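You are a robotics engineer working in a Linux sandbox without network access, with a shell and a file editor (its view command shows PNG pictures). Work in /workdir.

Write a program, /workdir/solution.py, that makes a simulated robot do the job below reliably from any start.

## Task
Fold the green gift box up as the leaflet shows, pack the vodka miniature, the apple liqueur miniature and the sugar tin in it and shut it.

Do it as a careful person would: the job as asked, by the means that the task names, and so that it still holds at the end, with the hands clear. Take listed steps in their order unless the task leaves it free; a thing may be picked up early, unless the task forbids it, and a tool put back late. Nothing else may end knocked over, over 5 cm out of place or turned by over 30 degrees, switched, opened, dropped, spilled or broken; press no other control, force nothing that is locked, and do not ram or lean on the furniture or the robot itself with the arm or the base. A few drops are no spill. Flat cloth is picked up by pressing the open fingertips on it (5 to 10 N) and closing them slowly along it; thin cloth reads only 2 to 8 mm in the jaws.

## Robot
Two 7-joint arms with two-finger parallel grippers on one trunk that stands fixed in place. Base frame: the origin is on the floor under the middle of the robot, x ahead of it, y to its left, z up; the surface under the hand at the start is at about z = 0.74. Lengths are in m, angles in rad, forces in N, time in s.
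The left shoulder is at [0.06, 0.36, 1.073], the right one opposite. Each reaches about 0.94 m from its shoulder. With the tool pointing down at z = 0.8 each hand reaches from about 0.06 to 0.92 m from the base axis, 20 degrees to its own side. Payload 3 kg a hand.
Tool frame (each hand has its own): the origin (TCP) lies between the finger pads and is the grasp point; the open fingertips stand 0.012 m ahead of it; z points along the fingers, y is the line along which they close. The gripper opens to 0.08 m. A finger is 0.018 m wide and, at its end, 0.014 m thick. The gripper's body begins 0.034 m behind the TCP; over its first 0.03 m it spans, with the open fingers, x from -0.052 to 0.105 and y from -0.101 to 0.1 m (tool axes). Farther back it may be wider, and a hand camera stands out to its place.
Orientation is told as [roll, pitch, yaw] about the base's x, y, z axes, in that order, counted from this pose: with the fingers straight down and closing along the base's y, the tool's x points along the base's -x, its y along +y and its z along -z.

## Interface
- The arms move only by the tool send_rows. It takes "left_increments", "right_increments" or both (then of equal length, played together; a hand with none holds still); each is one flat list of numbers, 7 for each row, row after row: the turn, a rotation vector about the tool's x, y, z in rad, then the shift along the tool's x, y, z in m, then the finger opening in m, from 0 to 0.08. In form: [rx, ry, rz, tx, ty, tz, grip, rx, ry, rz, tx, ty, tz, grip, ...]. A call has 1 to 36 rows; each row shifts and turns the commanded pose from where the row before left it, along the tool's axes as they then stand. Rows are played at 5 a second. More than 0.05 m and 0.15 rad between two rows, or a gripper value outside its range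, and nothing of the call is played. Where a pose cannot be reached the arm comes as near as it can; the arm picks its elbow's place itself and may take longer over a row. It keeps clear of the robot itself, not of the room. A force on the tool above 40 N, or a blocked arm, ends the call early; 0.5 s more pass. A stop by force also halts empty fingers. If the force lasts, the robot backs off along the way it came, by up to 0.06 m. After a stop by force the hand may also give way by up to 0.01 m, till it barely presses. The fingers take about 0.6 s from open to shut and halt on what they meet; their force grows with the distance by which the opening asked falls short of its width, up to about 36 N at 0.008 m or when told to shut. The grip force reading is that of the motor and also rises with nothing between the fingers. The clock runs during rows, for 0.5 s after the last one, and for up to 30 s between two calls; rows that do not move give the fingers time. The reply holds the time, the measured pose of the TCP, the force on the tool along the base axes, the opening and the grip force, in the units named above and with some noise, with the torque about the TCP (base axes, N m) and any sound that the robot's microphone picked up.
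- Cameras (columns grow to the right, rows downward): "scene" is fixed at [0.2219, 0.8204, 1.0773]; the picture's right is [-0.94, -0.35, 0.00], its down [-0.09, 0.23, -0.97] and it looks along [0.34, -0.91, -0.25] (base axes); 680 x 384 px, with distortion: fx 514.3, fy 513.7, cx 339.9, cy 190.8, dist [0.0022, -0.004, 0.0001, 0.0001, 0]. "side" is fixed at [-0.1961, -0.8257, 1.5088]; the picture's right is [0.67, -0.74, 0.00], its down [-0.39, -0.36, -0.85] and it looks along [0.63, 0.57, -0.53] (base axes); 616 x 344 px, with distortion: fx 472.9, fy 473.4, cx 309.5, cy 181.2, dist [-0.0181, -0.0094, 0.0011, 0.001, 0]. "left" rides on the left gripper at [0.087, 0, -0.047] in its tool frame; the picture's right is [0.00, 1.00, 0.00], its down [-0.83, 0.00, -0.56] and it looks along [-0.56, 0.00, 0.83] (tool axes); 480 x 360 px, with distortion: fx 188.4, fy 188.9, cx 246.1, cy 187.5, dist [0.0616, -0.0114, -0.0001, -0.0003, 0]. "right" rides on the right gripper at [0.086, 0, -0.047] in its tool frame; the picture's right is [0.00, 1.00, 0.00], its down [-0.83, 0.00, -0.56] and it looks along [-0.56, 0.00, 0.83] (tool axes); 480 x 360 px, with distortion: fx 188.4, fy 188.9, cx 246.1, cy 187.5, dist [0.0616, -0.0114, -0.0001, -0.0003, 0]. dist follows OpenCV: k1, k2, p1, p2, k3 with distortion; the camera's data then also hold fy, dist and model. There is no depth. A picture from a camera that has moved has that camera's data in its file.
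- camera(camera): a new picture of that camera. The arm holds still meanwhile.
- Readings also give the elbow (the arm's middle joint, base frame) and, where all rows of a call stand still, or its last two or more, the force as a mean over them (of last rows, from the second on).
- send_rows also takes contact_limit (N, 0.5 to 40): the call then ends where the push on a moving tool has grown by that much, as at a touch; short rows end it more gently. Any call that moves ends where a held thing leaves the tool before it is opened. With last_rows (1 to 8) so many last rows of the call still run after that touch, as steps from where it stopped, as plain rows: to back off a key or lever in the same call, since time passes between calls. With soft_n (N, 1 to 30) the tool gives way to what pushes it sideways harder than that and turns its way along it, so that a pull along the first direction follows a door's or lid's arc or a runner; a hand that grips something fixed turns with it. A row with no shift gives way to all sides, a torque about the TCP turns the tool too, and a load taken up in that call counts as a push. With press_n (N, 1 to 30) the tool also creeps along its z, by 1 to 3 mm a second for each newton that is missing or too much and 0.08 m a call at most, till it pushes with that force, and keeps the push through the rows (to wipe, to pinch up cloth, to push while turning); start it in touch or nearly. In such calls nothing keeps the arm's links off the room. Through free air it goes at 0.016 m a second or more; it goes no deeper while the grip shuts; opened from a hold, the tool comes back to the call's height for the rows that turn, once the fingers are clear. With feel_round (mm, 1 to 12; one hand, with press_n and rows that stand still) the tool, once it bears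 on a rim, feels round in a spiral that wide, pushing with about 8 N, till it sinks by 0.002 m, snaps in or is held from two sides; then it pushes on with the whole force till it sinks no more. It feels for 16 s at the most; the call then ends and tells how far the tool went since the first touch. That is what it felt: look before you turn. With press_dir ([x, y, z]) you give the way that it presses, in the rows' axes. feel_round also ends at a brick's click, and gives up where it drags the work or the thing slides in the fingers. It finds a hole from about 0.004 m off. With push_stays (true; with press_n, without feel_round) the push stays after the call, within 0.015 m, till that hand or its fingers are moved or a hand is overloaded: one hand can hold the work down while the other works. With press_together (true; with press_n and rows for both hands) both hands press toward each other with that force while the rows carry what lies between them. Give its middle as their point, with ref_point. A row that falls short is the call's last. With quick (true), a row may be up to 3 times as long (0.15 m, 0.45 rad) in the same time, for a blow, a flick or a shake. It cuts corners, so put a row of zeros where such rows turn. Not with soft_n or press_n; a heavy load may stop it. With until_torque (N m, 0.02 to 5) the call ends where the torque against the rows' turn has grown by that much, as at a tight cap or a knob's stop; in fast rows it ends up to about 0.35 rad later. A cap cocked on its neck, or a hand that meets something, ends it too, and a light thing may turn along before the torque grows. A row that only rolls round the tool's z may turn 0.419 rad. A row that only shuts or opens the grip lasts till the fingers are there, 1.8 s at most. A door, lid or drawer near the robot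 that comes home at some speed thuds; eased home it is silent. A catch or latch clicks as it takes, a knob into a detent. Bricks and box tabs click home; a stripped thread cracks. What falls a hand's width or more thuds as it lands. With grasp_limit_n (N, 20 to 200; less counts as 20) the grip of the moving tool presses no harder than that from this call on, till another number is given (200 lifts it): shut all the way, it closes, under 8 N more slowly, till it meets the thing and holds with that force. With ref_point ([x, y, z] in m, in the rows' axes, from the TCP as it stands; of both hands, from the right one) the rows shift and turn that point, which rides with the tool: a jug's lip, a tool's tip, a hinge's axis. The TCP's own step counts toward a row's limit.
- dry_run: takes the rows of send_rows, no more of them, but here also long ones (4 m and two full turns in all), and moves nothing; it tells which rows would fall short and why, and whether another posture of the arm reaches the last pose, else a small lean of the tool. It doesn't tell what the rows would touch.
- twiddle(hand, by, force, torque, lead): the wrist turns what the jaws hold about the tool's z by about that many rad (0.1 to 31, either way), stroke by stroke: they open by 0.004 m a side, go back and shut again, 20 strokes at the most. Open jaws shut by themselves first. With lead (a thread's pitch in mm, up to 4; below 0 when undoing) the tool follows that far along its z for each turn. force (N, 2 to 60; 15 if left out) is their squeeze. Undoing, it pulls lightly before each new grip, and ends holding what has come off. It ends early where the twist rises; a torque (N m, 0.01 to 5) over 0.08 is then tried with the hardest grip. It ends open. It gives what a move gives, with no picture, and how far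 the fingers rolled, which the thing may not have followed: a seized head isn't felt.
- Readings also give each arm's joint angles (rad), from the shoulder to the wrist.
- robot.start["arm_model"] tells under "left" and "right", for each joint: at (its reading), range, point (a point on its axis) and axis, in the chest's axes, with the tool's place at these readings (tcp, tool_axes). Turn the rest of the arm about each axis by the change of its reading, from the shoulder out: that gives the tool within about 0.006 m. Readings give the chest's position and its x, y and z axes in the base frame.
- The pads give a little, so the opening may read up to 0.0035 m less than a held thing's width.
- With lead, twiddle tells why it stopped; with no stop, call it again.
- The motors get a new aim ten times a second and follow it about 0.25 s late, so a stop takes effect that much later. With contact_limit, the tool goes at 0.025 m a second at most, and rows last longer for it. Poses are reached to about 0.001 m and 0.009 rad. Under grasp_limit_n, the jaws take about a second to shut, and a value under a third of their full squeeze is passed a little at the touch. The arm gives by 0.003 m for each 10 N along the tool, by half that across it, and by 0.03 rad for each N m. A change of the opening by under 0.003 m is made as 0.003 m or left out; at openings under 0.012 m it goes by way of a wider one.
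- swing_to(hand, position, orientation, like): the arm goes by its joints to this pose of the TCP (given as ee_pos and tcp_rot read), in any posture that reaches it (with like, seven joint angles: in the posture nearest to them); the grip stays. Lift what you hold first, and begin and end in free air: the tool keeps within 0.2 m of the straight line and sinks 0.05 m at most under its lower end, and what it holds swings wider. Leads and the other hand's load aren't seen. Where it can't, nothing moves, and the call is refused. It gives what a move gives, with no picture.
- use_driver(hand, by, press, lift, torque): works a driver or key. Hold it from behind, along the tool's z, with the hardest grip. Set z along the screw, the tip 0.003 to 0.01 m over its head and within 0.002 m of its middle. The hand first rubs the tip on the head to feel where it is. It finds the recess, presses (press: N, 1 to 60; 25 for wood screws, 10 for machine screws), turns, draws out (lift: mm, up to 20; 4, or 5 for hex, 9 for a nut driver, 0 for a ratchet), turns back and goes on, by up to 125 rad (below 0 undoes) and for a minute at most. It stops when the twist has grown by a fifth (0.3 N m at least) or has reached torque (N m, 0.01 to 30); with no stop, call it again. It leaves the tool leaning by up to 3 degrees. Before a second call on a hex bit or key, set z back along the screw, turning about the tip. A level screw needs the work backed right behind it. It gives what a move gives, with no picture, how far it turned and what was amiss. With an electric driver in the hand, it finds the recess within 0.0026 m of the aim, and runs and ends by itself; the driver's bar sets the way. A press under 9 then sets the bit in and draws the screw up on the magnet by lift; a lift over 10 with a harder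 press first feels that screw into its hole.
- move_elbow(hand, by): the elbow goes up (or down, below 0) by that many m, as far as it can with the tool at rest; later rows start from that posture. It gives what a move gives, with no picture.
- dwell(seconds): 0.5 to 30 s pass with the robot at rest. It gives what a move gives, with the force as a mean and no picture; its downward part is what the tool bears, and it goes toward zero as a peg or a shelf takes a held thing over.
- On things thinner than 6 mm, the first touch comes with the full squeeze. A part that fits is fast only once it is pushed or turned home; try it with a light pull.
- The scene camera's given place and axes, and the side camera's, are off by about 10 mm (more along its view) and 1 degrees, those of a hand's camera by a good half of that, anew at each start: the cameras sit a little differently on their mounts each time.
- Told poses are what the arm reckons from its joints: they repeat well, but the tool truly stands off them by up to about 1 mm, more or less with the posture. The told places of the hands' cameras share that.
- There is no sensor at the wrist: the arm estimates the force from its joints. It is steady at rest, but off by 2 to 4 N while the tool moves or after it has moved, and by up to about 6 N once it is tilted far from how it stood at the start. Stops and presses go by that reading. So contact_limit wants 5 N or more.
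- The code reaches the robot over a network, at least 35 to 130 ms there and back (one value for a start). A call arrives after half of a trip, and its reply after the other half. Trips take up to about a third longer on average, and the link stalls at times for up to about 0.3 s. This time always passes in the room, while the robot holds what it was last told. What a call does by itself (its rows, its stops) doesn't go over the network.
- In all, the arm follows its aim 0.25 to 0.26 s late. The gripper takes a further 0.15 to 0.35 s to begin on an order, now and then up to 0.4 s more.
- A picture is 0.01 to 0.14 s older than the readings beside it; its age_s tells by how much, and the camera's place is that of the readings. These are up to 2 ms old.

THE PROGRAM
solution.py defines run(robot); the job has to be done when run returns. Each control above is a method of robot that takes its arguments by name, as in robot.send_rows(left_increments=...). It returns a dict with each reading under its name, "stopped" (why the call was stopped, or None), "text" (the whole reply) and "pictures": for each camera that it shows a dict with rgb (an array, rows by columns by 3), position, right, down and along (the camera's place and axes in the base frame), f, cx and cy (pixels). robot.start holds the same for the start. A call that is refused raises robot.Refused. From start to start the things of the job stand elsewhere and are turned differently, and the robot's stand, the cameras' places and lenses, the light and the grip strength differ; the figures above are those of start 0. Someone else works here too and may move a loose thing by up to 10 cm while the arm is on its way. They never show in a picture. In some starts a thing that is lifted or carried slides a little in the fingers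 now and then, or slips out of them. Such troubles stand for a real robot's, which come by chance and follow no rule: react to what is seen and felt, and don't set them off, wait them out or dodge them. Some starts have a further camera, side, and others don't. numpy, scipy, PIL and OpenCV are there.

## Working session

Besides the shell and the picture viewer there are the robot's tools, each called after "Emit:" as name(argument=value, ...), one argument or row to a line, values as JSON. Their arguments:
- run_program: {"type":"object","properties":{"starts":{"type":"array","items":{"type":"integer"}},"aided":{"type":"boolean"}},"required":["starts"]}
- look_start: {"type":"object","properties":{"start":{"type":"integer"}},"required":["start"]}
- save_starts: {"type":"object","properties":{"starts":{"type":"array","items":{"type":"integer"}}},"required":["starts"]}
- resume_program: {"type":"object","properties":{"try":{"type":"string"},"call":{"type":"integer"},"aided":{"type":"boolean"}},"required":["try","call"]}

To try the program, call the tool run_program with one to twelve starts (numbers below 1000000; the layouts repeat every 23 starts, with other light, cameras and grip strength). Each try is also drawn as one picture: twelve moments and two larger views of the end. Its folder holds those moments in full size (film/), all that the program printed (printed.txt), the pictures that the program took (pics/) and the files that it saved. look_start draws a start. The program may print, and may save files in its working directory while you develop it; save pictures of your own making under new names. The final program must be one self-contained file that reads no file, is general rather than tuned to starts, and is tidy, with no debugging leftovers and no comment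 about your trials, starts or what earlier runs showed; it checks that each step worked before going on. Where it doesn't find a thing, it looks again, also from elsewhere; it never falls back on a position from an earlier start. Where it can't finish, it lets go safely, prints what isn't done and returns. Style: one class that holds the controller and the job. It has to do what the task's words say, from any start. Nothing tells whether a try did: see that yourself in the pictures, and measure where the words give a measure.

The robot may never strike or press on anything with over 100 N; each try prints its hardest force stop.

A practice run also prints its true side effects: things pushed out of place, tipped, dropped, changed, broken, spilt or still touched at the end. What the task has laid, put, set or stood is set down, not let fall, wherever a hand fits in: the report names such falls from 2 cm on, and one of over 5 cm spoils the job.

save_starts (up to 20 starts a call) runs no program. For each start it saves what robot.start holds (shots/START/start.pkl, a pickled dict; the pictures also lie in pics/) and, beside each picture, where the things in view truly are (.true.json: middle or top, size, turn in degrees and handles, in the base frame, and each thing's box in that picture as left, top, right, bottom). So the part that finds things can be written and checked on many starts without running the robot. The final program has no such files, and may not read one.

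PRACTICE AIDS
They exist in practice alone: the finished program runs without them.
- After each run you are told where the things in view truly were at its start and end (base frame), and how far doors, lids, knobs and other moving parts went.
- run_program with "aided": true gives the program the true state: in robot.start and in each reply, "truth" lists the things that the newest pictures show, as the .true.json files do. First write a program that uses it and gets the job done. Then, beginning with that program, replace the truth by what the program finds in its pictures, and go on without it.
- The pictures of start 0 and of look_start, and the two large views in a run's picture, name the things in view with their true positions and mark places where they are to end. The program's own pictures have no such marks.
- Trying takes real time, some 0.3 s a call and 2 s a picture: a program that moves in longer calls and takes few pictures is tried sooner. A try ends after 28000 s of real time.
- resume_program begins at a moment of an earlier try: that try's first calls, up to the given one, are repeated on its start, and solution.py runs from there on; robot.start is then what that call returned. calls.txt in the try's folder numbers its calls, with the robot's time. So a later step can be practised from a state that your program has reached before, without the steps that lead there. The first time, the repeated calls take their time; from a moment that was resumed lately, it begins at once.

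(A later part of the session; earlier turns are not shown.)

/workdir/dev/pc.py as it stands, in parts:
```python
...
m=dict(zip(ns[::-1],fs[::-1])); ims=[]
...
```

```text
truly, at the start (base frame, m): green gift box middle [0.564, -0.011, 0.741], turned -76.0 degrees; vodka miniature middle [0.47, -0.333, 0.75], turned -119.0 degrees; green gift box inside top [0.568, -0.01, 0.743], turned -76.0 degrees; apple liqueur miniature middle [0.737, -0.268, 0.75], turned -115.0 degrees; sugar tin middle [0.526, 0.3, 0.749], turned 44.0 degrees; green gift box right front ear middle [0.505, -0.157, 0.741], turned to -0.0 degrees (shut 90.0, open 0.0); green gift box right inner wall middle [0.612, -0.21, 0.741], turned to 0.0 degrees (shut 90.0, open 0.0); green gift box right wall top middle [0.604, -0.177, 0.741], turned to 0.0 degrees (shut 90.0, open 0.0); green gift box right outer wall middle [0.596, -0.143, 0.741], turned to 0.0 degrees (shut 90.0, open 0.0); green gift box left inner wall middle [0.516, 0.187, 0.741], turned to 0.0 degrees (shut 90.0, open 0.0); green gift box left wall top middle [0.524, 0.154, 0.741], turned to 0.0 degrees (shut 90.0, open 0.0); green gift box front wall middle [0.474, -0.033, 0.741], turned to 0.0 degrees (shut 90.0, open 0.0); green gift box left back ear middle [0.624, 0.134, 0.741], turned to 0.0 degrees (shut 90.0, open 0.0); green gift box left outer wall middle [0.533, 0.12, 0.741], turned to 0.0 degrees (shut 90.0, open 0.0); green gift box right back ear middle [0.683, -0.114, 0.741], turned to 0.0 degrees (shut 90.0, open 0.0); green gift box left lid wing middle [0.717, 0.144, 0.741], turned to 0.0 degrees (shut 90.0, open 0.0)
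truly, at the end (base frame, m): green gift box middle [0.516, -0.005, 0.741], turned -85.0 degrees; vodka miniature middle [0.512, 0.044, 0.753], turned -85.0 degrees; green gift box inside top [0.52, -0.005, 0.743], turned -85.0 degrees; apple liqueur miniature middle [0.522, -0.053, 0.753], turned -85.0 degrees; sugar tin middle [0.517, -0.005, 0.752], turned 49.0 degrees; green gift box left wall top middle [0.508, 0.095, 0.805], turned to 89.1 degrees (shut 90.0, open 0.0); green gift box left outer wall middle [0.507, 0.098, 0.773], turned to 89.6 degrees (shut 90.0, open 0.0); green gift box left lid wing middle [0.509, 0.087, 0.779], turned to 89.7 degrees (shut 90.0, open 0.0); green gift box left inner wall middle [0.508, 0.091, 0.774], turned to 90.3 degrees (shut 90.0, open 0.0); green gift box left front ear middle [0.473, 0.092, 0.772], turned to 89.5 degrees (shut 90.0, open 0.0); green gift box left back ear middle [0.541, 0.098, 0.771], turned to 89.6 degrees (shut 90.0, open 0.0); green gift box lid middle [0.516, -0.005, 0.802], turned to 91.1 degrees (shut 90.0, open 0.0); green gift box right wall top middle [0.524, -0.105, 0.805], turned to 88.9 degrees (shut 90.0, open 0.0); green gift box tuck flap middle [0.457, -0.01, 0.772], turned to 88.5 degrees (shut 90.0, open 0.0); green gift box front wall middle [0.454, -0.01, 0.773], turned to 89.3 degrees (shut 90.0, open 0.0); green gift box back wall middle [0.577, 0.0, 0.773], turned to 91.1 degrees (shut 90.0, open 0.0)
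truly, parts that move: green gift box right front ear turns from 90 (shut) to 0 (open) degrees: -0 at the start, -33.5 to 146.1 on the way, 89.5 at the end; green gift box right inner wall turns from 90 (shut) to 0 (open) degrees: 0 at the start, 0 to 115.5 on the way, 90.4 at the end; green gift box right wall top turns from 90 (shut) to 0 (open) degrees: 0 at the start, 0 to 99 on the way, 88.9 at the end; green gift box right outer wall turns from 90 (shut) to 0 (open) degrees: 0 at the start, 0 to 90.4 on the way, 89.6 at the end; green gift box left inner wall turns from 90 (shut) to 0 (open) degrees: 0 at the start, 0 to 112.9 on the way, 90.3 at the end; green gift box left wall top turns from 90 (shut) to 0 (open) degrees: 0 at the start, 0 to 99.2 on the way, 89.1 at the end; green gift box front wall turns from 90 (shut) to 0 (open) degrees: 0 at the start, 0 to 149.7 on the way, 89.3 at the end; green gift box left back ear turns from 90 (shut) to 0 (open) degrees: 0 at the start, 0 to 146.8 on the way, 89.6 at the end
The box is folded, packed and shut.

start 421: the program ran to its end; ended at 928 s after 455 calls; force stops 0; side effects: none; picture: runs/097_start421/film.png
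truly, at the start (base frame, m): green gift box middle [0.503, 0.148, 0.741], turned -110.0 degrees; vodka miniature middle [0.533, -0.243, 0.75], turned 98.0 degrees; green gift box inside top [0.507, 0.146, 0.743], turned -110.0 degrees; apple liqueur miniature middle [0.635, -0.138, 0.75], turned -30.0 degrees; sugar tin middle [0.699, 0.362, 0.749], turned -25.0 degrees; green gift box right back ear middle [0.546, -0.003, 0.741], turned to 0.0 degrees (shut 90.0, open 0.0); green gift box right lid wing middle [0.639, -0.024, 0.741], turned to 0.0 degrees (shut 90.0, open 0.0); green gift box right inner wall middle [0.434, -0.045, 0.741], turned to 0.0 degrees (shut 90.0, open 0.0); green gift box right wall top middle [0.446, -0.012, 0.741], turned to 0.0 degrees (shut 90.0, open 0.0); green gift box right outer wall middle [0.458, 0.02, 0.741], turned to 0.0 degrees (shut 90.0, open 0.0); green gift box left outer wall middle [0.549, 0.275, 0.741], turned to 0.0 degrees (shut 90.0, open 0.0); green gift box left wall top middle [0.56, 0.307, 0.741], turned to 0.0 degrees (shut 90.0, open 0.0); green gift box left front ear middle [0.46, 0.298, 0.741], turned to -0.0 degrees (shut 90.0, open 0.0); green gift box left inner wall middle [0.572, 0.34, 0.741], turned to 0.0 degrees (shut 90.0, open 0.0); green gift box left back ear middle [0.632, 0.237, 0.741], turned to 0.0 degrees (shut 90.0, open 0.0); green gift box front wall middle [0.416, 0.179, 0.741], turned to 0.0 degrees (shut 90.0, open 0.0)
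truly, at the end (base frame, m): green gift box middle [0.481, 0.092, 0.741], turned -87.0 degrees; vodka miniature middle [0.478, 0.142, 0.753], turned 92.0 degrees; green gift box inside top [0.485, 0.092, 0.743], turned -87.0 degrees; apple liqueur miniature middle [0.483, 0.043, 0.753], turned -86.0 degrees; sugar tin middle [0.482, 0.089, 0.752], turned -22.0 degrees; green gift box left wall top middle [0.475, 0.192, 0.805], turned to 88.6 degrees (shut 90.0, open 0.0); green gift box left outer wall middle [0.475, 0.195, 0.773], turned to 89.6 degrees (shut 90.0, open 0.0); green gift box left lid wing middle [0.476, 0.183, 0.779], turned to 91.2 degrees (shut 90.0, open 0.0); green gift box left front ear middle [0.441, 0.19, 0.772], turned to 89.5 degrees (shut 90.0, open 0.0); green gift box left inner wall middle [0.475, 0.188, 0.774], turned to 90.8 degrees (shut 90.0, open 0.0); green gift box left back ear middle [0.508, 0.193, 0.771], turned to 89.6 degrees (shut 90.0, open 0.0); green gift box right wall top middle [0.487, -0.008, 0.805], turned to 88.5 degrees (shut 90.0, open 0.0); green gift box lid middle [0.481, 0.092, 0.802], turned to 91.0 degrees (shut 90.0, open 0.0); green gift box tuck flap middle [0.422, 0.088, 0.772], turned to 88.6 degrees (shut 90.0, open 0.0); green gift box front wall middle [0.419, 0.088, 0.773], turned to 89.2 degrees (shut 90.0, open 0.0); green gift box back wall middle [0.542, 0.095, 0.773], turned to 91.2 degrees (shut 90.0, open 0.0)
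truly, parts that move: green gift box right back ear turns from 90 (shut) to 0 (open) degrees: 0 at the start, -0.1 to 146.8 on the way, 89.5 at the end; green gift box right lid wing turns from 90 (shut) to 0 (open) degrees: 0 at the start, 0 to 150.4 on the way, 89.1 at the end; green gift box right inner wall turns from 90 (shut) to 0 (open) degrees: 0 at the start, 0 to 118.7 on the way, 90.8 at the end; green gift box right wall top turns from 90 (shut) to 0 (open) degrees: 0 at the start, 0 to 98.9 on the way, 88.5 at the end; green gift box right outer wall turns from 90 (shut) to 0 (open) degrees: 0 at the start, 0 to 90.4 on the way, 89.6 at the end; green gift box left outer wall turns from 90 (shut) to 0 (open) degrees: 0 at the start, 0 to 90.4 on the way, 89.6 at the end; green gift box left wall top turns from 90 (shut) to 0 (open) degrees: 0 at the start, 0 to 98.7 on the way, 88.6 at the end; green gift box left front ear turns from 90 (shut) to 0 (open) degrees: -0 at the start, -27.8 to 143.7 on the way, 89.5 at the end
The box is folded, packed and shut.

start 422: the program ran to its end; ended at 961 s after 473 calls; force stops 0; side effects: none; picture: runs/097_start422/film.png
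truly, at the start (base frame, m): green gift box middle [0.449, 0.073, 0.741], turned -112.0 degrees; vodka miniature middle [0.423, -0.274, 0.75], turned -49.0 degrees; green gift box inside top [0.452, 0.071, 0.743], turned -112.0 degrees; apple liqueur miniature middle [0.623, -0.238, 0.75], turned -120.0 degrees; sugar tin middle [0.699, 0.236, 0.749], turned 122.0 degrees; green gift box left wall top middle [0.512, 0.231, 0.741], turned to 0.0 degrees (shut 90.0, open 0.0); green gift box left outer wall middle [0.499, 0.198, 0.741], turned to 0.0 degrees (shut 90.0, open 0.0); green gift box left inner wall middle [0.524, 0.263, 0.741], turned to 0.0 degrees (shut 90.0, open 0.0); green gift box left front ear middle [0.411, 0.225, 0.741], turned to -0.0 degrees (shut 90.0, open 0.0); green gift box left back ear middle [0.581, 0.157, 0.741], turned to 0.0 degrees (shut 90.0, open 0.0); green gift box front wall middle [0.363, 0.107, 0.741], turned to 0.0 degrees (shut 90.0, open 0.0); green gift box back wall middle [0.535, 0.038, 0.741], turned to -0.0 degrees (shut 90.0, open 0.0); green gift box left lid wing middle [0.664, 0.111, 0.741], turned to 0.0 degrees (shut 90.0, open 0.0); green gift box right back ear middle [0.487, -0.079, 0.741], turned to 0.0 degrees (shut 90.0, open 0.0); green gift box right lid wing middle [0.578, -0.103, 0.741], turned to 0.0 degrees (shut 90.0, open 0.0); green gift box right inner wall middle [0.373, -0.117, 0.741], turned to 0.0 degrees (shut 90.0, open 0.0)
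truly, at the end (base frame, m): green gift box middle [0.449, 0.039, 0.741], turned -90.0 degrees; vodka miniature middle [0.45, 0.089, 0.753], turned -89.0 degrees; green gift box inside top [0.453, 0.039, 0.743], turned -90.0 degrees; apple liqueur miniature middle [0.451, -0.01, 0.753], turned -90.0 degrees; sugar tin middle [0.449, 0.038, 0.752], turned 122.0 degrees; green gift box left wall top middle [0.448, 0.14, 0.804], turned to 90.8 degrees (shut 90.0, open 0.0); green gift box left outer wall middle [0.448, 0.143, 0.773], turned to 89.6 degrees (shut 90.0, open 0.0); green gift box left lid wing middle [0.449, 0.132, 0.779], turned to 89.7 degrees (shut 90.0, open 0.0); green gift box left front ear middle [0.414, 0.139, 0.772], turned to 89.5 degrees (shut 90.0, open 0.0); green gift box left inner wall middle [0.448, 0.136, 0.773], turned to 88.6 degrees (shut 90.0, open 0.0); green gift box left back ear middle [0.482, 0.14, 0.771], turned to 89.6 degrees (shut 90.0, open 0.0); green gift box lid middle [0.449, 0.039, 0.802], turned to 91.0 degrees (shut 90.0, open 0.0); green gift box right wall top middle [0.449, -0.061, 0.804], turned to 91.2 degrees (shut 90.0, open 0.0); green gift box tuck flap middle [0.39, 0.039, 0.772], turned to 88.6 degrees (shut 90.0, open 0.0); green gift box front wall middle [0.387, 0.039, 0.773], turned to 89.2 degrees (shut 90.0, open 0.0); green gift box back wall middle [0.51, 0.04, 0.773], turned to 91.2 degrees (shut 90.0, open 0.0)
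truly, parts that move: green gift box left wall top turns from 90 (shut) to 0 (open) degrees: 0 at the start, 0 to 99.2 on the way, 90.8 at the end; green gift box left outer wall turns from 90 (shut) to 0 (open) degrees: 0 at the start, 0 to 90.4 on the way, 89.6 at the end; green gift box left inner wall turns from 90 (shut) to 0 (open) degrees: 0 at the start, 0 to 119.1 on the way, 88.6 at the end; green gift box left front ear turns from 90 (shut) to 0 (open) degrees: -0 at the start, -27.8 to 145.2 on the way, 89.5 at the end; green gift box left back ear turns from 90 (shut) to 0 (open) degrees: 0 at the start, 0 to 146.9 on the way, 89.6 at the end; green gift box front wall turns from 90 (shut) to 0 (open) degrees: 0 at the start, 0 to 148.3 on the way, 89.2 at the end; green gift box back wall turns from 90 (shut) to 0 (open) degrees: -0 at the start, -0 to 92.2 on the way, 91.2 at the end; green gift box left lid wing turns from 90 (shut) to 0 (open) degrees: 0 at the start, 0 to 151.8 on the way, 89.7 at the end
Could not pack the apple liqueur miniature: stopped in row 8 (right hand): the held thing left the tool; the commanded pose is now the measured one
The box is folded, packed and shut.

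start 423: the program ran to its end; ended at 965 s after 454 calls; force stops 0; side effects: none; picture: runs/097_start423/film.png
truly, at the start (base frame, m): green gift box middle [0.415, 0.116, 0.741], turned -86.0 degrees; vodka miniature middle [0.359, -0.191, 0.75], turned 85.0 degrees; green gift box inside top [0.419, 0.116, 0.743], turned -86.0 degrees; apple liqueur miniature middle [0.572, -0.144, 0.75], turned 51.0 degrees; sugar tin middle [0.734, 0.337, 0.749], turned 168.0 degrees; green gift box left back ear middle [0.498, 0.249, 0.741], turned to 0.0 degrees (shut 90.0, open 0.0); green gift box left lid wing middle [0.592, 0.244, 0.741], turned to 0.0 degrees (shut 90.0, open 0.0); green gift box left inner wall middle [0.401, 0.319, 0.741], turned to 0.0 degrees (shut 90.0, open 0.0); green gift box left wall top middle [0.403, 0.285, 0.741], turned to 0.0 degrees (shut 90.0, open 0.0); green gift box left outer wall middle [0.406, 0.25, 0.741], turned to 0.0 degrees (shut 90.0, open 0.0); green gift box back wall middle [0.508, 0.122, 0.741], turned to -0.0 degrees (shut 90.0, open 0.0); gift box leaflet middle [0.858, -0.023, 0.873], turned -96.0 degrees; green gift box lid middle [0.599, 0.129, 0.741], turned to -0.0 degrees (shut 90.0, open 0.0); green gift box left front ear middle [0.315, 0.236, 0.741], turned to -0.0 degrees (shut 90.0, open 0.0); green gift box right lid wing middle [0.609, 0.014, 0.741], turned to 0.0 degrees (shut 90.0, open 0.0); green gift box right back ear middle [0.516, -0.005, 0.741], turned to 0.0 degrees (shut 90.0, open 0.0)
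truly, at the end (base frame, m): green gift box middle [0.457, 0.099, 0.741], turned -88.0 degrees; vodka miniature middle [0.455, 0.149, 0.753], turned 94.0 degrees; green gift box inside top [0.461, 0.099, 0.743], turned -88.0 degrees; apple liqueur miniature middle [0.459, 0.052, 0.753], turned 92.0 degrees; sugar tin middle [0.459, 0.097, 0.752], turned 171.0 degrees; green gift box left wall top middle [0.453, 0.199, 0.805], turned to 88.6 degrees (shut 90.0, open 0.0); green gift box left outer wall middle [0.453, 0.202, 0.773], turned to 89.6 degrees (shut 90.0, open 0.0); green gift box left lid wing middle [0.454, 0.191, 0.779], turned to 90.2 degrees (shut 90.0, open 0.0); green gift box left inner wall middle [0.453, 0.195, 0.774], turned to 90.8 degrees (shut 90.0, open 0.0); green gift box left front ear middle [0.419, 0.198, 0.772], turned to 89.5 degrees (shut 90.0, open 0.0); green gift box left back ear middle [0.486, 0.2, 0.771], turned to 89.6 degrees (shut 90.0, open 0.0); green gift box lid middle [0.458, 0.099, 0.802], turned to 91.1 degrees (shut 90.0, open 0.0); green gift box right wall top middle [0.461, -0.001, 0.805], turned to 89.3 degrees (shut 90.0, open 0.0); green gift box tuck flap middle [0.398, 0.097, 0.772], turned to 88.5 degrees (shut 90.0, open 0.0); green gift box front wall middle [0.395, 0.096, 0.773], turned to 89.2 degrees (shut 90.0, open 0.0); green gift box back wall middle [0.518, 0.101, 0.773], turned to 91.1 degrees (shut 90.0, open 0.0)
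truly, parts that move: green gift box left back ear turns from 90 (shut) to 0 (open) degrees: 0 at the start, 0 to 146.7 on the way, 89.6 at the end; green gift box left lid wing turns from 90 (shut) to 0 (open) degrees: 0 at the start, 0 to 152.5 on the way, 90.2 at the end; green gift box left inner wall turns from 90 (shut) to 0 (open) degrees: 0 at the start, 0 to 113.3 on the way, 90.8 at the end; green gift box left wall top turns from 90 (shut) to 0 (open) degrees: 0 at the start, 0 to 99.1 on the way, 88.6 at the end; green gift box left outer wall turns from 90 (shut) to 0 (open) degrees: 0 at the start, 0 to 90.4 on the way, 89.6 at the end; green gift box back wall turns from 90 (shut) to 0 (open) degrees: -0 at the start, -0 to 92.1 on the way, 91.1 at the end; green gift box lid turns from 90 (shut) to 0 (open) degrees: -0 at the start, -5 to 91.1 on the way, 91.1 at the end; green gift box left front ear turns from 90 (shut) to 0 (open) degrees: -0 at the start, -27.8 to 144.4 on the way, 89.5 at the end
The box is folded, packed and shut.
```

```bash
cd /workdir && md5sum solution.py dev/solution_v10.py && ls runs | tail -15 && grep -n camera runs/097_start412/calls.txt | tail -40
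```

```text
6fe30f178d9583a55fc0370fe4aaedbe  solution.py
6fe30f178d9583a55fc0370fe4aaedbe  dev/solution_v10.py
094_start406
095_start320
096_start320
097_start412
097_start413
097_start414
097_start415
097_start416
097_start417
097_start418
097_start419
097_start420
097_start421
097_start422
097_start423
313:313 639.6 s camera
315:315 642.5 s camera
320:320 653.2 s camera
321:321 653.2 s camera
322:322 653.3 s camera
328:328 664.9 s camera
332:332 672.7 s camera
333:333 672.8 s camera
334:334 673.0 s camera
335:335 673.0 s camera
339:339 681.9 s camera
341:341 684.6 s camera
346:346 694.9 s camera
347:347 695.0 s camera
348:348 695.1 s camera
354:354 706.1 s camera
361:361 721.5 s camera
362:362 721.6 s camera
366:366 729.6 s camera
367:367 729.6 s camera
379:379 760.6 s camera
380:380 760.6 s camera
391:391 781.3 s camera
392:392 781.3 s camera
396:396 789.6 s camera
397:397 789.6 s camera
409:409 821.0 s camera
410:410 821.0 s camera
421:421 841.7 s camera
422:422 841.7 s camera
426:426 849.7 s camera
427:427 849.8 s camera
438:438 883.0 s camera
439:439 883.0 s camera
443:443 892.5 s camera
444:444 892.5 s camera
457:457 930.6 s camera
458:458 930.7 s camera
470:470 963.4 s camera
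471:471 963.5 s camera
```

```bash
cd /workdir && cat dev/pc.py && grep -n camera runs/097_start419/calls.txt | tail -40; cat runs/097_start412/printed.txt | tail -30; cat runs/097_start419/printed.txt | tail -30
```

```text
"""python3 dev/pc.py RUN call call ... : the pictures of these calls"""
import cv2,glob,sys,numpy as np
d=glob.glob('/workdir/runs/'+sys.argv[1])[0]
ns=[int(l.split()[0]) for l in open(d+'/calls.txt') if 'camera' in l]
fs=[f for f in sorted(glob.glob(d+'/pics/*.png'),key=lambda f:int(f.split('/')[-1].split('_')[0])) if '/000_' not in f]
m=dict(zip(ns[::-1],fs[::-1])); ims=[]
for n in map(int,sys.argv[2:]):
    im=cv2.resize(cv2.imread(m[n]),(320,240)); cv2.putText(im,f'{n} '+m[n].split('_')[-1],(3,14),0,0.5,(0,0,255),1); ims.append(im)
while len(ims)%4 and len(ims)>4: ims.append(ims[0]*0)
cv2.imwrite('/workdir/v/m.png',np.vstack([np.hstack(ims[i:i+4]) for i in range(0,len(ims),4)]))
298:298 637.1 s camera
300:300 640.1 s camera
305:305 651.1 s camera
306:306 651.2 s camera
307:307 651.4 s camera
313:313 662.9 s camera
317:317 672.6 s camera
318:318 672.7 s camera
319:319 673.0 s camera
320:320 673.1 s camera
324:324 681.0 s camera
326:326 683.8 s camera
331:331 693.7 s camera
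332:332 693.8 s camera
333:333 694.0 s camera
339:339 705.6 s camera
346:346 722.0 s camera
347:347 722.1 s camera
351:351 730.2 s camera
352:352 730.4 s camera
364:364 761.8 s camera
365:365 761.9 s camera
376:376 782.6 s camera
377:377 782.7 s camera
381:381 791.0 s camera
382:382 791.1 s camera
394:394 822.6 s camera
395:395 822.7 s camera
406:406 843.6 s camera
407:407 843.8 s camera
411:411 852.3 s camera
412:412 852.4 s camera
423:423 886.5 s camera
424:424 886.6 s camera
428:428 896.3 s camera
429:429 896.4 s camera
442:442 934.7 s camera
443:443 934.8 s camera
455:455 971.7 s camera
456:456 971.8 s camera
The box is folded, packed and shut.
The box is folded, packed and shut.
```

```bash
cd /workdir && python3 dev/pc.py 097_start412 328 354 361 362 && cp v/m.png v/m412.png && python3 dev/pc.py 097_start419 313 339 346 347 && cp v/m.png v/m419.png && python3 -c "
import cv2,numpy as np
cv2.imwrite('v/m.png',np.vstack([cv2.imread('v/m412.png'),cv2.imread('v/m419.png')]))"
```

```text
(no output)
```

View /workdir/v/m.png

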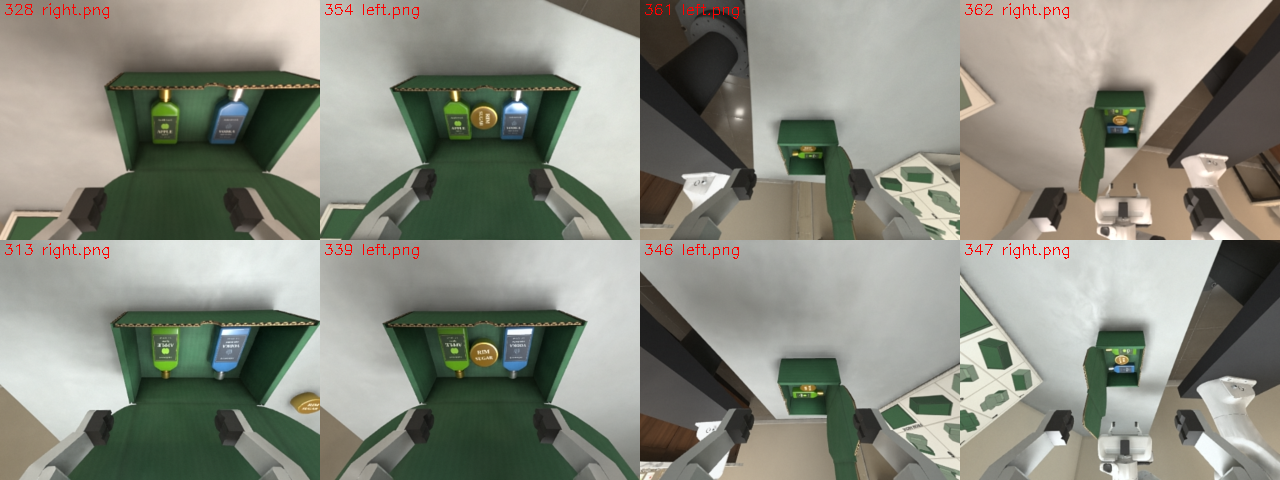

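Emit:
run_program(
  starts=[424,425,426,427,428,429,430,431,432,433,434],
)

```text
start 424: the program ran to its end; ended at 1031 s after 510 calls; force stops 0; side effects: none; picture: runs/098_start424/film.png
truly, at the start (base frame, m): green gift box middle [0.568, 0.02, 0.741], turned -27.0 degrees; vodka miniature middle [0.467, -0.19, 0.75], turned 92.0 degrees; green gift box inside top [0.57, 0.023, 0.743], turned -27.0 degrees; apple liqueur miniature middle [0.612, -0.195, 0.75], turned -113.0 degrees; sugar tin middle [0.572, 0.376, 0.749], turned -139.0 degrees; green gift box left lid wing middle [0.55, 0.237, 0.741], turned to 0.0 degrees (shut 90.0, open 0.0); green gift box tuck flap middle [0.693, 0.261, 0.741], turned to -0.0 degrees (shut 90.0, open 0.0); green gift box lid middle [0.652, 0.183, 0.741], turned to -0.0 degrees (shut 90.0, open 0.0); green gift box left back ear middle [0.497, 0.159, 0.741], turned to 0.0 degrees (shut 90.0, open 0.0); green gift box right front ear middle [0.639, -0.12, 0.741], turned to -0.0 degrees (shut 90.0, open 0.0); green gift box back wall middle [0.61, 0.102, 0.741], turned to -0.0 degrees (shut 90.0, open 0.0); green gift box front wall middle [0.525, -0.063, 0.741], turned to 0.0 degrees (shut 90.0, open 0.0); green gift box right lid wing middle [0.755, 0.131, 0.741], turned to 0.0 degrees (shut 90.0, open 0.0); green gift box left outer wall middle [0.448, 0.081, 0.741], turned to 0.0 degrees (shut 90.0, open 0.0); green gift box left wall top middle [0.417, 0.098, 0.741], turned to 0.0 degrees (shut 90.0, open 0.0); green gift box right wall top middle [0.719, -0.058, 0.741], turned to 0.0 degrees (shut 90.0, open 0.0)
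truly, at the end (base frame, m): green gift box middle [0.478, 0.105, 0.741], turned -88.0 degrees; vodka miniature middle [0.479, 0.153, 0.753], turned 93.0 degrees; green gift box inside top [0.482, 0.105, 0.743], turned -88.0 degrees; apple liqueur miniature middle [0.483, 0.057, 0.753], turned -88.0 degrees; sugar tin middle [0.479, 0.103, 0.752], turned -136.0 degrees; green gift box left wall top middle [0.475, 0.205, 0.805], turned to 88.5 degrees (shut 90.0, open 0.0); green gift box left outer wall middle [0.475, 0.208, 0.773], turned to 89.6 degrees (shut 90.0, open 0.0); green gift box left lid wing middle [0.475, 0.197, 0.779], turned to 90.1 degrees (shut 90.0, open 0.0); green gift box left inner wall middle [0.475, 0.201, 0.774], turned to 90.9 degrees (shut 90.0, open 0.0); green gift box left front ear middle [0.44, 0.204, 0.772], turned to 89.5 degrees (shut 90.0, open 0.0); green gift box left back ear middle [0.508, 0.206, 0.771], turned to 89.6 degrees (shut 90.0, open 0.0); green gift box lid middle [0.478, 0.105, 0.802], turned to 91.1 degrees (shut 90.0, open 0.0); green gift box right wall top middle [0.481, 0.004, 0.805], turned to 88.3 degrees (shut 90.0, open 0.0); green gift box tuck flap middle [0.419, 0.103, 0.772], turned to 88.5 degrees (shut 90.0, open 0.0); green gift box front wall middle [0.416, 0.103, 0.773], turned to 89.3 degrees (shut 90.0, open 0.0); green gift box back wall middle [0.539, 0.107, 0.773], turned to 91.1 degrees (shut 90.0, open 0.0)
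truly, parts that move: green gift box left lid wing turns from 90 (shut) to 0 (open) degrees: 0 at the start, 0 to 152.4 on the way, 90.1 at the end; green gift box tuck flap turns from 90 (shut) to 0 (open) degrees: -0 at the start, -2.4 to 112.4 on the way, 88.5 at the end; green gift box lid turns from 90 (shut) to 0 (open) degrees: -0 at the start, -5.9 to 91.1 on the way, 91.1 at the end; green gift box left back ear turns from 90 (shut) to 0 (open) degrees: 0 at the start, 0 to 147.7 on the way, 89.6 at the end; green gift box right front ear turns from 90 (shut) to 0 (open) degrees: -0 at the start, -25.2 to 143.2 on the way, 89.5 at the end; green gift box back wall turns from 90 (shut) to 0 (open) degrees: -0 at the start, -0 to 92.6 on the way, 91.1 at the end; green gift box front wall turns from 90 (shut) to 0 (open) degrees: 0 at the start, 0 to 147 on the way, 89.3 at the end; green gift box right lid wing turns from 90 (shut) to 0 (open) degrees: 0 at the start, 0 to 152.3 on the way, 89.8 at the end
The box is folded, packed and shut.

start 425: the program ran to its end; ended at 1019 s after 491 calls; force stops 0; side effects: none; picture: runs/098_start425/film.png
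truly, at the start (base frame, m): green gift box middle [0.403, 0.173, 0.741], turned -111.0 degrees; vodka miniature middle [0.317, -0.129, 0.75], turned -10.0 degrees; green gift box inside top [0.406, 0.172, 0.743], turned -111.0 degrees; apple liqueur miniature middle [0.438, -0.104, 0.75], turned -62.0 degrees; sugar tin middle [0.524, 0.457, 0.749], turned 175.0 degrees; green gift box left front ear middle [0.363, 0.325, 0.741], turned to -0.0 degrees (shut 90.0, open 0.0); green gift box left outer wall middle [0.451, 0.299, 0.741], turned to 0.0 degrees (shut 90.0, open 0.0); green gift box left wall top middle [0.464, 0.332, 0.741], turned to 0.0 degrees (shut 90.0, open 0.0); green gift box left inner wall middle [0.476, 0.364, 0.741], turned to 0.0 degrees (shut 90.0, open 0.0); green gift box right lid wing middle [0.534, -0.001, 0.741], turned to 0.0 degrees (shut 90.0, open 0.0); green gift box right back ear middle [0.442, 0.021, 0.741], turned to 0.0 degrees (shut 90.0, open 0.0); green gift box front wall middle [0.316, 0.207, 0.741], turned to 0.0 degrees (shut 90.0, open 0.0); green gift box left back ear middle [0.534, 0.259, 0.741], turned to 0.0 degrees (shut 90.0, open 0.0); green gift box back wall middle [0.489, 0.14, 0.741], turned to -0.0 degrees (shut 90.0, open 0.0); green gift box right inner wall middle [0.329, -0.017, 0.741], turned to 0.0 degrees (shut 90.0, open 0.0); green gift box right wall top middle [0.341, 0.015, 0.741], turned to 0.0 degrees (shut 90.0, open 0.0)
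truly, at the end (base frame, m): green gift box middle [0.396, 0.198, 0.741], turned -91.0 degrees; vodka miniature middle [0.395, 0.249, 0.753], turned -92.0 degrees; green gift box inside top [0.4, 0.198, 0.743], turned -91.0 degrees; apple liqueur miniature middle [0.396, 0.15, 0.753], turned -93.0 degrees; sugar tin middle [0.395, 0.197, 0.752], turned 173.0 degrees; green gift box left wall top middle [0.399, 0.299, 0.804], turned to 91.4 degrees (shut 90.0, open 0.0); green gift box left outer wall middle [0.399, 0.302, 0.773], turned to 89.6 degrees (shut 90.0, open 0.0); green gift box left lid wing middle [0.399, 0.29, 0.779], turned to 90.2 degrees (shut 90.0, open 0.0); green gift box left front ear middle [0.364, 0.299, 0.772], turned to 89.5 degrees (shut 90.0, open 0.0); green gift box left inner wall middle [0.398, 0.295, 0.773], turned to 88.0 degrees (shut 90.0, open 0.0); green gift box left back ear middle [0.432, 0.298, 0.771], turned to 89.6 degrees (shut 90.0, open 0.0); green gift box lid middle [0.397, 0.198, 0.802], turned to 91.1 degrees (shut 90.0, open 0.0); green gift box right wall top middle [0.394, 0.098, 0.805], turned to 88.5 degrees (shut 90.0, open 0.0); green gift box tuck flap middle [0.337, 0.2, 0.772], turned to 88.5 degrees (shut 90.0, open 0.0); green gift box front wall middle [0.334, 0.2, 0.773], turned to 89.2 degrees (shut 90.0, open 0.0); green gift box back wall middle [0.457, 0.197, 0.773], turned to 91.2 degrees (shut 90.0, open 0.0)
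truly, parts that move: green gift box left front ear turns from 90 (shut) to 0 (open) degrees: -0 at the start, -27.8 to 145.8 on the way, 89.5 at the end; green gift box left outer wall turns from 90 (shut) to 0 (open) degrees: 0 at the start, 0 to 90.4 on the way, 89.6 at the end; green gift box left wall top turns from 90 (shut) to 0 (open) degrees: 0 at the start, 0 to 99.2 on the way, 91.4 at the end; green gift box left inner wall turns from 90 (shut) to 0 (open) degrees: 0 at the start, 0 to 117.7 on the way, 88 at the end; green gift box right lid wing turns from 90 (shut) to 0 (open) degrees: 0 at the start, 0 to 152 on the way, 89.6 at the end; green gift box right back ear turns from 90 (shut) to 0 (open) degrees: 0 at the start, 0 to 147 on the way, 89.5 at the end; green gift box front wall turns from 90 (shut) to 0 (open) degrees: 0 at the start, 0 to 148.3 on the way, 89.2 at the end; green gift box left back ear turns from 90 (shut) to 0 (open) degrees: 0 at the start, 0 to 147.2 on the way, 89.6 at the end
Could not pack the vodka miniature: the vodka miniature is not between the fingers
The box is folded, packed and shut.

start 426: the program ran to its end; ended at 935 s after 455 calls; force stops 0; side effects: none; picture: runs/098_start426/film.png
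truly, at the start (base frame, m): green gift box middle [0.398, -0.053, 0.741], turned -109.0 degrees; vodka miniature middle [0.39, -0.343, 0.75], turned 102.0 degrees; green gift box inside top [0.401, -0.054, 0.743], turned -109.0 degrees; apple liqueur miniature middle [0.567, -0.289, 0.75], turned -26.0 degrees; sugar tin middle [0.634, 0.282, 0.749], turned -133.0 degrees; green gift box left back ear middle [0.526, 0.038, 0.741], turned to 0.0 degrees (shut 90.0, open 0.0); green gift box left wall top middle [0.453, 0.108, 0.741], turned to 0.0 degrees (shut 90.0, open 0.0); green gift box left inner wall middle [0.464, 0.14, 0.741], turned to 0.0 degrees (shut 90.0, open 0.0); green gift box left outer wall middle [0.441, 0.075, 0.741], turned to 0.0 degrees (shut 90.0, open 0.0); green gift box left lid wing middle [0.61, -0.004, 0.741], turned to 0.0 degrees (shut 90.0, open 0.0); green gift box left front ear middle [0.352, 0.097, 0.741], turned to -0.0 degrees (shut 90.0, open 0.0); green gift box back wall middle [0.486, -0.083, 0.741], turned to -0.0 degrees (shut 90.0, open 0.0); green gift box right lid wing middle [0.536, -0.222, 0.741], turned to 0.0 degrees (shut 90.0, open 0.0); green gift box lid middle [0.572, -0.113, 0.741], turned to -0.0 degrees (shut 90.0, open 0.0); green gift box front wall middle [0.31, -0.023, 0.741], turned to 0.0 degrees (shut 90.0, open 0.0); green gift box tuck flap middle [0.655, -0.141, 0.741], turned to -0.0 degrees (shut 90.0, open 0.0)
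truly, at the end (base frame, m): green gift box middle [0.459, 0.027, 0.741], turned -89.0 degrees; vodka miniature middle [0.458, 0.076, 0.753], turned 92.0 degrees; green gift box inside top [0.463, 0.027, 0.743], turned -89.0 degrees; apple liqueur miniature middle [0.461, -0.021, 0.753], turned -89.0 degrees; sugar tin middle [0.459, 0.024, 0.752], turned -132.0 degrees; green gift box left wall top middle [0.457, 0.127, 0.805], turned to 88.3 degrees (shut 90.0, open 0.0); green gift box left outer wall middle [0.457, 0.13, 0.773], turned to 89.6 degrees (shut 90.0, open 0.0); green gift box left front ear middle [0.423, 0.126, 0.772], turned to 89.5 degrees (shut 90.0, open 0.0); green gift box left inner wall middle [0.457, 0.123, 0.774], turned to 91.0 degrees (shut 90.0, open 0.0); green gift box left lid wing middle [0.458, 0.118, 0.779], turned to 92.3 degrees (shut 90.0, open 0.0); green gift box left back ear middle [0.491, 0.128, 0.771], turned to 89.6 degrees (shut 90.0, open 0.0); green gift box lid middle [0.46, 0.027, 0.802], turned to 91.1 degrees (shut 90.0, open 0.0); green gift box right wall top middle [0.461, -0.073, 0.805], turned to 88.6 degrees (shut 90.0, open 0.0); green gift box tuck flap middle [0.4, 0.026, 0.772], turned to 88.5 degrees (shut 90.0, open 0.0); green gift box front wall middle [0.397, 0.026, 0.773], turned to 89.2 degrees (shut 90.0, open 0.0); green gift box back wall middle [0.52, 0.028, 0.773], turned to 91.1 degrees (shut 90.0, open 0.0)
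truly, parts that move: green gift box left back ear turns from 90 (shut) to 0 (open) degrees: 0 at the start, 0 to 147.3 on the way, 89.6 at the end; green gift box left wall top turns from 90 (shut) to 0 (open) degrees: 0 at the start, 0 to 99 on the way, 88.3 at the end; green gift box left inner wall turns from 90 (shut) to 0 (open) degrees: 0 at the start, 0 to 117.2 on the way, 91 at the end; green gift box left outer wall turns from 90 (shut) to 0 (open) degrees: 0 at the start, 0 to 90.4 on the way, 89.6 at the end; green gift box left lid wing turns from 90 (shut) to 0 (open) degrees: 0 at the start, 0 to 156.1 on the way, 92.3 at the end; green gift box left front ear turns from 90 (shut) to 0 (open) degrees: -0 at the start, -32.3 to 145.8 on the way, 89.5 at the end; green gift box back wall turns from 90 (shut) to 0 (open) degrees: -0 at the start, -0 to 92.3 on the way, 91.1 at the end; green gift box right lid wing turns from 90 (shut) to 0 (open) degrees: 0 at the start, 0 to 152 on the way, 89.7 at the end
The box is folded, packed and shut.

start 427: the program ran to its end; ended at 937 s after 453 calls; force stops 0; side effects: none; picture: runs/098_start427/film.png
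truly, at the start (base frame, m): green gift box middle [0.52, 0.038, 0.741], turned -85.0 degrees; vodka miniature middle [0.398, -0.221, 0.75], turned 159.0 degrees; green gift box inside top [0.524, 0.039, 0.743], turned -85.0 degrees; apple liqueur miniature middle [0.674, -0.24, 0.75], turned 70.0 degrees; sugar tin middle [0.62, 0.308, 0.749], turned 48.0 degrees; green gift box right inner wall middle [0.539, -0.165, 0.741], turned to 0.0 degrees (shut 90.0, open 0.0); green gift box right wall top middle [0.536, -0.131, 0.741], turned to 0.0 degrees (shut 90.0, open 0.0); green gift box right outer wall middle [0.533, -0.096, 0.741], turned to 0.0 degrees (shut 90.0, open 0.0); green gift box right front ear middle [0.44, -0.097, 0.741], turned to -0.0 degrees (shut 90.0, open 0.0); green gift box left back ear middle [0.6, 0.174, 0.741], turned to 0.0 degrees (shut 90.0, open 0.0); green gift box left lid wing middle [0.694, 0.17, 0.741], turned to 0.0 degrees (shut 90.0, open 0.0); green gift box left inner wall middle [0.501, 0.241, 0.741], turned to 0.0 degrees (shut 90.0, open 0.0); green gift box right back ear middle [0.623, -0.08, 0.741], turned to 0.0 degrees (shut 90.0, open 0.0); green gift box left wall top middle [0.504, 0.207, 0.741], turned to 0.0 degrees (shut 90.0, open 0.0); green gift box left outer wall middle [0.508, 0.173, 0.741], turned to 0.0 degrees (shut 90.0, open 0.0); green gift box front wall middle [0.428, 0.03, 0.741], turned to 0.0 degrees (shut 90.0, open 0.0)
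truly, at the end (base frame, m): green gift box middle [0.537, 0.029, 0.741], turned -80.0 degrees; vodka miniature middle [0.525, 0.078, 0.753], turned 101.0 degrees; green gift box inside top [0.541, 0.029, 0.743], turned -80.0 degrees; sugar tin middle [0.536, 0.026, 0.752], turned 58.0 degrees; green gift box left wall top middle [0.52, 0.127, 0.804], turned to 90.9 degrees (shut 90.0, open 0.0); green gift box left outer wall middle [0.519, 0.131, 0.773], turned to 89.6 degrees (shut 90.0, open 0.0); green gift box left lid wing middle [0.521, 0.119, 0.779], turned to 90.4 degrees (shut 90.0, open 0.0); green gift box left front ear middle [0.486, 0.121, 0.772], turned to 89.5 degrees (shut 90.0, open 0.0); green gift box left inner wall middle [0.52, 0.124, 0.773], turned to 88.5 degrees (shut 90.0, open 0.0); green gift box left back ear middle [0.552, 0.133, 0.771], turned to 89.6 degrees (shut 90.0, open 0.0); green gift box right wall top middle [0.554, -0.07, 0.804], turned to 90.8 degrees (shut 90.0, open 0.0); green gift box lid middle [0.537, 0.029, 0.802], turned to 91.0 degrees (shut 90.0, open 0.0); green gift box tuck flap middle [0.479, 0.019, 0.772], turned to 88.6 degrees (shut 90.0, open 0.0); green gift box front wall middle [0.476, 0.018, 0.773], turned to 89.2 degrees (shut 90.0, open 0.0); green gift box back wall middle [0.597, 0.039, 0.773], turned to 91.2 degrees (shut 90.0, open 0.0); green gift box right outer wall middle [0.555, -0.073, 0.773], turned to 89.6 degrees (shut 90.0, open 0.0)
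truly, parts that move: green gift box right inner wall turns from 90 (shut) to 0 (open) degrees: 0 at the start, 0 to 118.3 on the way, 88.6 at the end; green gift box right wall top turns from 90 (shut) to 0 (open) degrees: 0 at the start, 0 to 99.2 on the way, 90.8 at the end; green gift box right outer wall turns from 90 (shut) to 0 (open) degrees: 0 at the start, 0 to 90.4 on the way, 89.6 at the end; green gift box right front ear turns from 90 (shut) to 0 (open) degrees: -0 at the start, -27.8 to 145.3 on the way, 89.5 at the end; green gift box left back ear turns from 90 (shut) to 0 (open) degrees: 0 at the start, 0 to 147.3 on the way, 89.6 at the end; green gift box left lid wing turns from 90 (shut) to 0 (open) degrees: 0 at the start, 0 to 153.1 on the way, 90.4 at the end; green gift box left inner wall turns from 90 (shut) to 0 (open) degrees: 0 at the start, 0 to 117.4 on the way, 88.5 at the end; green gift box right back ear turns from 90 (shut) to 0 (open) degrees: 0 at the start, 0 to 146.6 on the way, 89.5 at the end
The box is folded, packed and shut.

start 428: the program ran to its end; ended at 997 s after 478 calls; force stops 0; side effects: none; picture: runs/098_start428/film.png
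truly, at the start (base frame, m): green gift box middle [0.471, -0.009, 0.741], turned -106.0 degrees; vodka miniature middle [0.424, -0.32, 0.75], turned -60.0 degrees; green gift box inside top [0.475, -0.01, 0.743], turned -106.0 degrees; apple liqueur miniature middle [0.605, -0.276, 0.75], turned 131.0 degrees; sugar tin middle [0.47, 0.304, 0.749], turned -93.0 degrees; green gift box left inner wall middle [0.529, 0.187, 0.741], turned to 0.0 degrees (shut 90.0, open 0.0); green gift box left wall top middle [0.52, 0.154, 0.741], turned to 0.0 degrees (shut 90.0, open 0.0); green gift box right lid wing middle [0.617, -0.172, 0.741], turned to 0.0 degrees (shut 90.0, open 0.0); green gift box left outer wall middle [0.51, 0.121, 0.741], turned to 0.0 degrees (shut 90.0, open 0.0); green gift box left back ear middle [0.596, 0.088, 0.741], turned to 0.0 degrees (shut 90.0, open 0.0); green gift box right back ear middle [0.523, -0.157, 0.741], turned to 0.0 degrees (shut 90.0, open 0.0); green gift box left front ear middle [0.42, 0.14, 0.741], turned to -0.0 degrees (shut 90.0, open 0.0); green gift box right inner wall middle [0.414, -0.204, 0.741], turned to 0.0 degrees (shut 90.0, open 0.0); green gift box left lid wing middle [0.682, 0.05, 0.741], turned to 0.0 degrees (shut 90.0, open 0.0); green gift box right wall top middle [0.423, -0.171, 0.741], turned to 0.0 degrees (shut 90.0, open 0.0); green gift box right outer wall middle [0.433, -0.138, 0.741], turned to 0.0 degrees (shut 90.0, open 0.0)
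truly, at the end (base frame, m): green gift box middle [0.474, 0.004, 0.741], turned -89.0 degrees; vodka miniature middle [0.47, 0.05, 0.753], turned -86.0 degrees; green gift box inside top [0.478, 0.004, 0.743], turned -89.0 degrees; apple liqueur miniature middle [0.475, -0.043, 0.753], turned 90.0 degrees; sugar tin middle [0.472, 0.002, 0.752], turned -91.0 degrees; green gift box left wall top middle [0.472, 0.104, 0.805], turned to 89.6 degrees (shut 90.0, open 0.0); green gift box left outer wall middle [0.472, 0.108, 0.773], turned to 89.6 degrees (shut 90.0, open 0.0); green gift box left lid wing middle [0.473, 0.096, 0.779], turned to 90.1 degrees (shut 90.0, open 0.0); green gift box left front ear middle [0.438, 0.103, 0.772], turned to 89.5 degrees (shut 90.0, open 0.0); green gift box left inner wall middle [0.472, 0.1, 0.774], turned to 89.8 degrees (shut 90.0, open 0.0); green gift box left back ear middle [0.506, 0.105, 0.771], turned to 89.6 degrees (shut 90.0, open 0.0); green gift box lid middle [0.475, 0.004, 0.802], turned to 91.0 degrees (shut 90.0, open 0.0); green gift box right wall top middle [0.476, -0.096, 0.805], turned to 89.6 degrees (shut 90.0, open 0.0); green gift box tuck flap middle [0.415, 0.003, 0.772], turned to 88.6 degrees (shut 90.0, open 0.0); green gift box front wall middle [0.412, 0.003, 0.773], turned to 89.2 degrees (shut 90.0, open 0.0); green gift box back wall middle [0.535, 0.005, 0.773], turned to 91.2 degrees (shut 90.0, open 0.0)
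truly, parts that move: green gift box left inner wall turns from 90 (shut) to 0 (open) degrees: 0 at the start, 0 to 111.5 on the way, 89.8 at the end; green gift box left wall top turns from 90 (shut) to 0 (open) degrees: 0 at the start, 0 to 99.2 on the way, 89.6 at the end; green gift box right lid wing turns from 90 (shut) to 0 (open) degrees: 0 at the start, 0 to 153.5 on the way, 90.3 at the end; green gift box left outer wall turns from 90 (shut) to 0 (open) degrees: 0 at the start, 0 to 90.4 on the way, 89.6 at the end; green gift box left back ear turns from 90 (shut) to 0 (open) degrees: 0 at the start, 0 to 147.6 on the way, 89.6 at the end; green gift box right back ear turns from 90 (shut) to 0 (open) degrees: 0 at the start, 0 to 146.7 on the way, 89.5 at the end; green gift box left front ear turns from 90 (shut) to 0 (open) degrees: -0 at the start, -29.6 to 145.3 on the way, 89.5 at the end; green gift box right inner wall turns from 90 (shut) to 0 (open) degrees: 0 at the start, 0 to 107.5 on the way, 89.8 at the end
The box is folded, packed and shut.

start 429: the program ran to its end; ended at 976 s after 455 calls; force stops 0; side effects: none; picture: runs/098_start429/film.png
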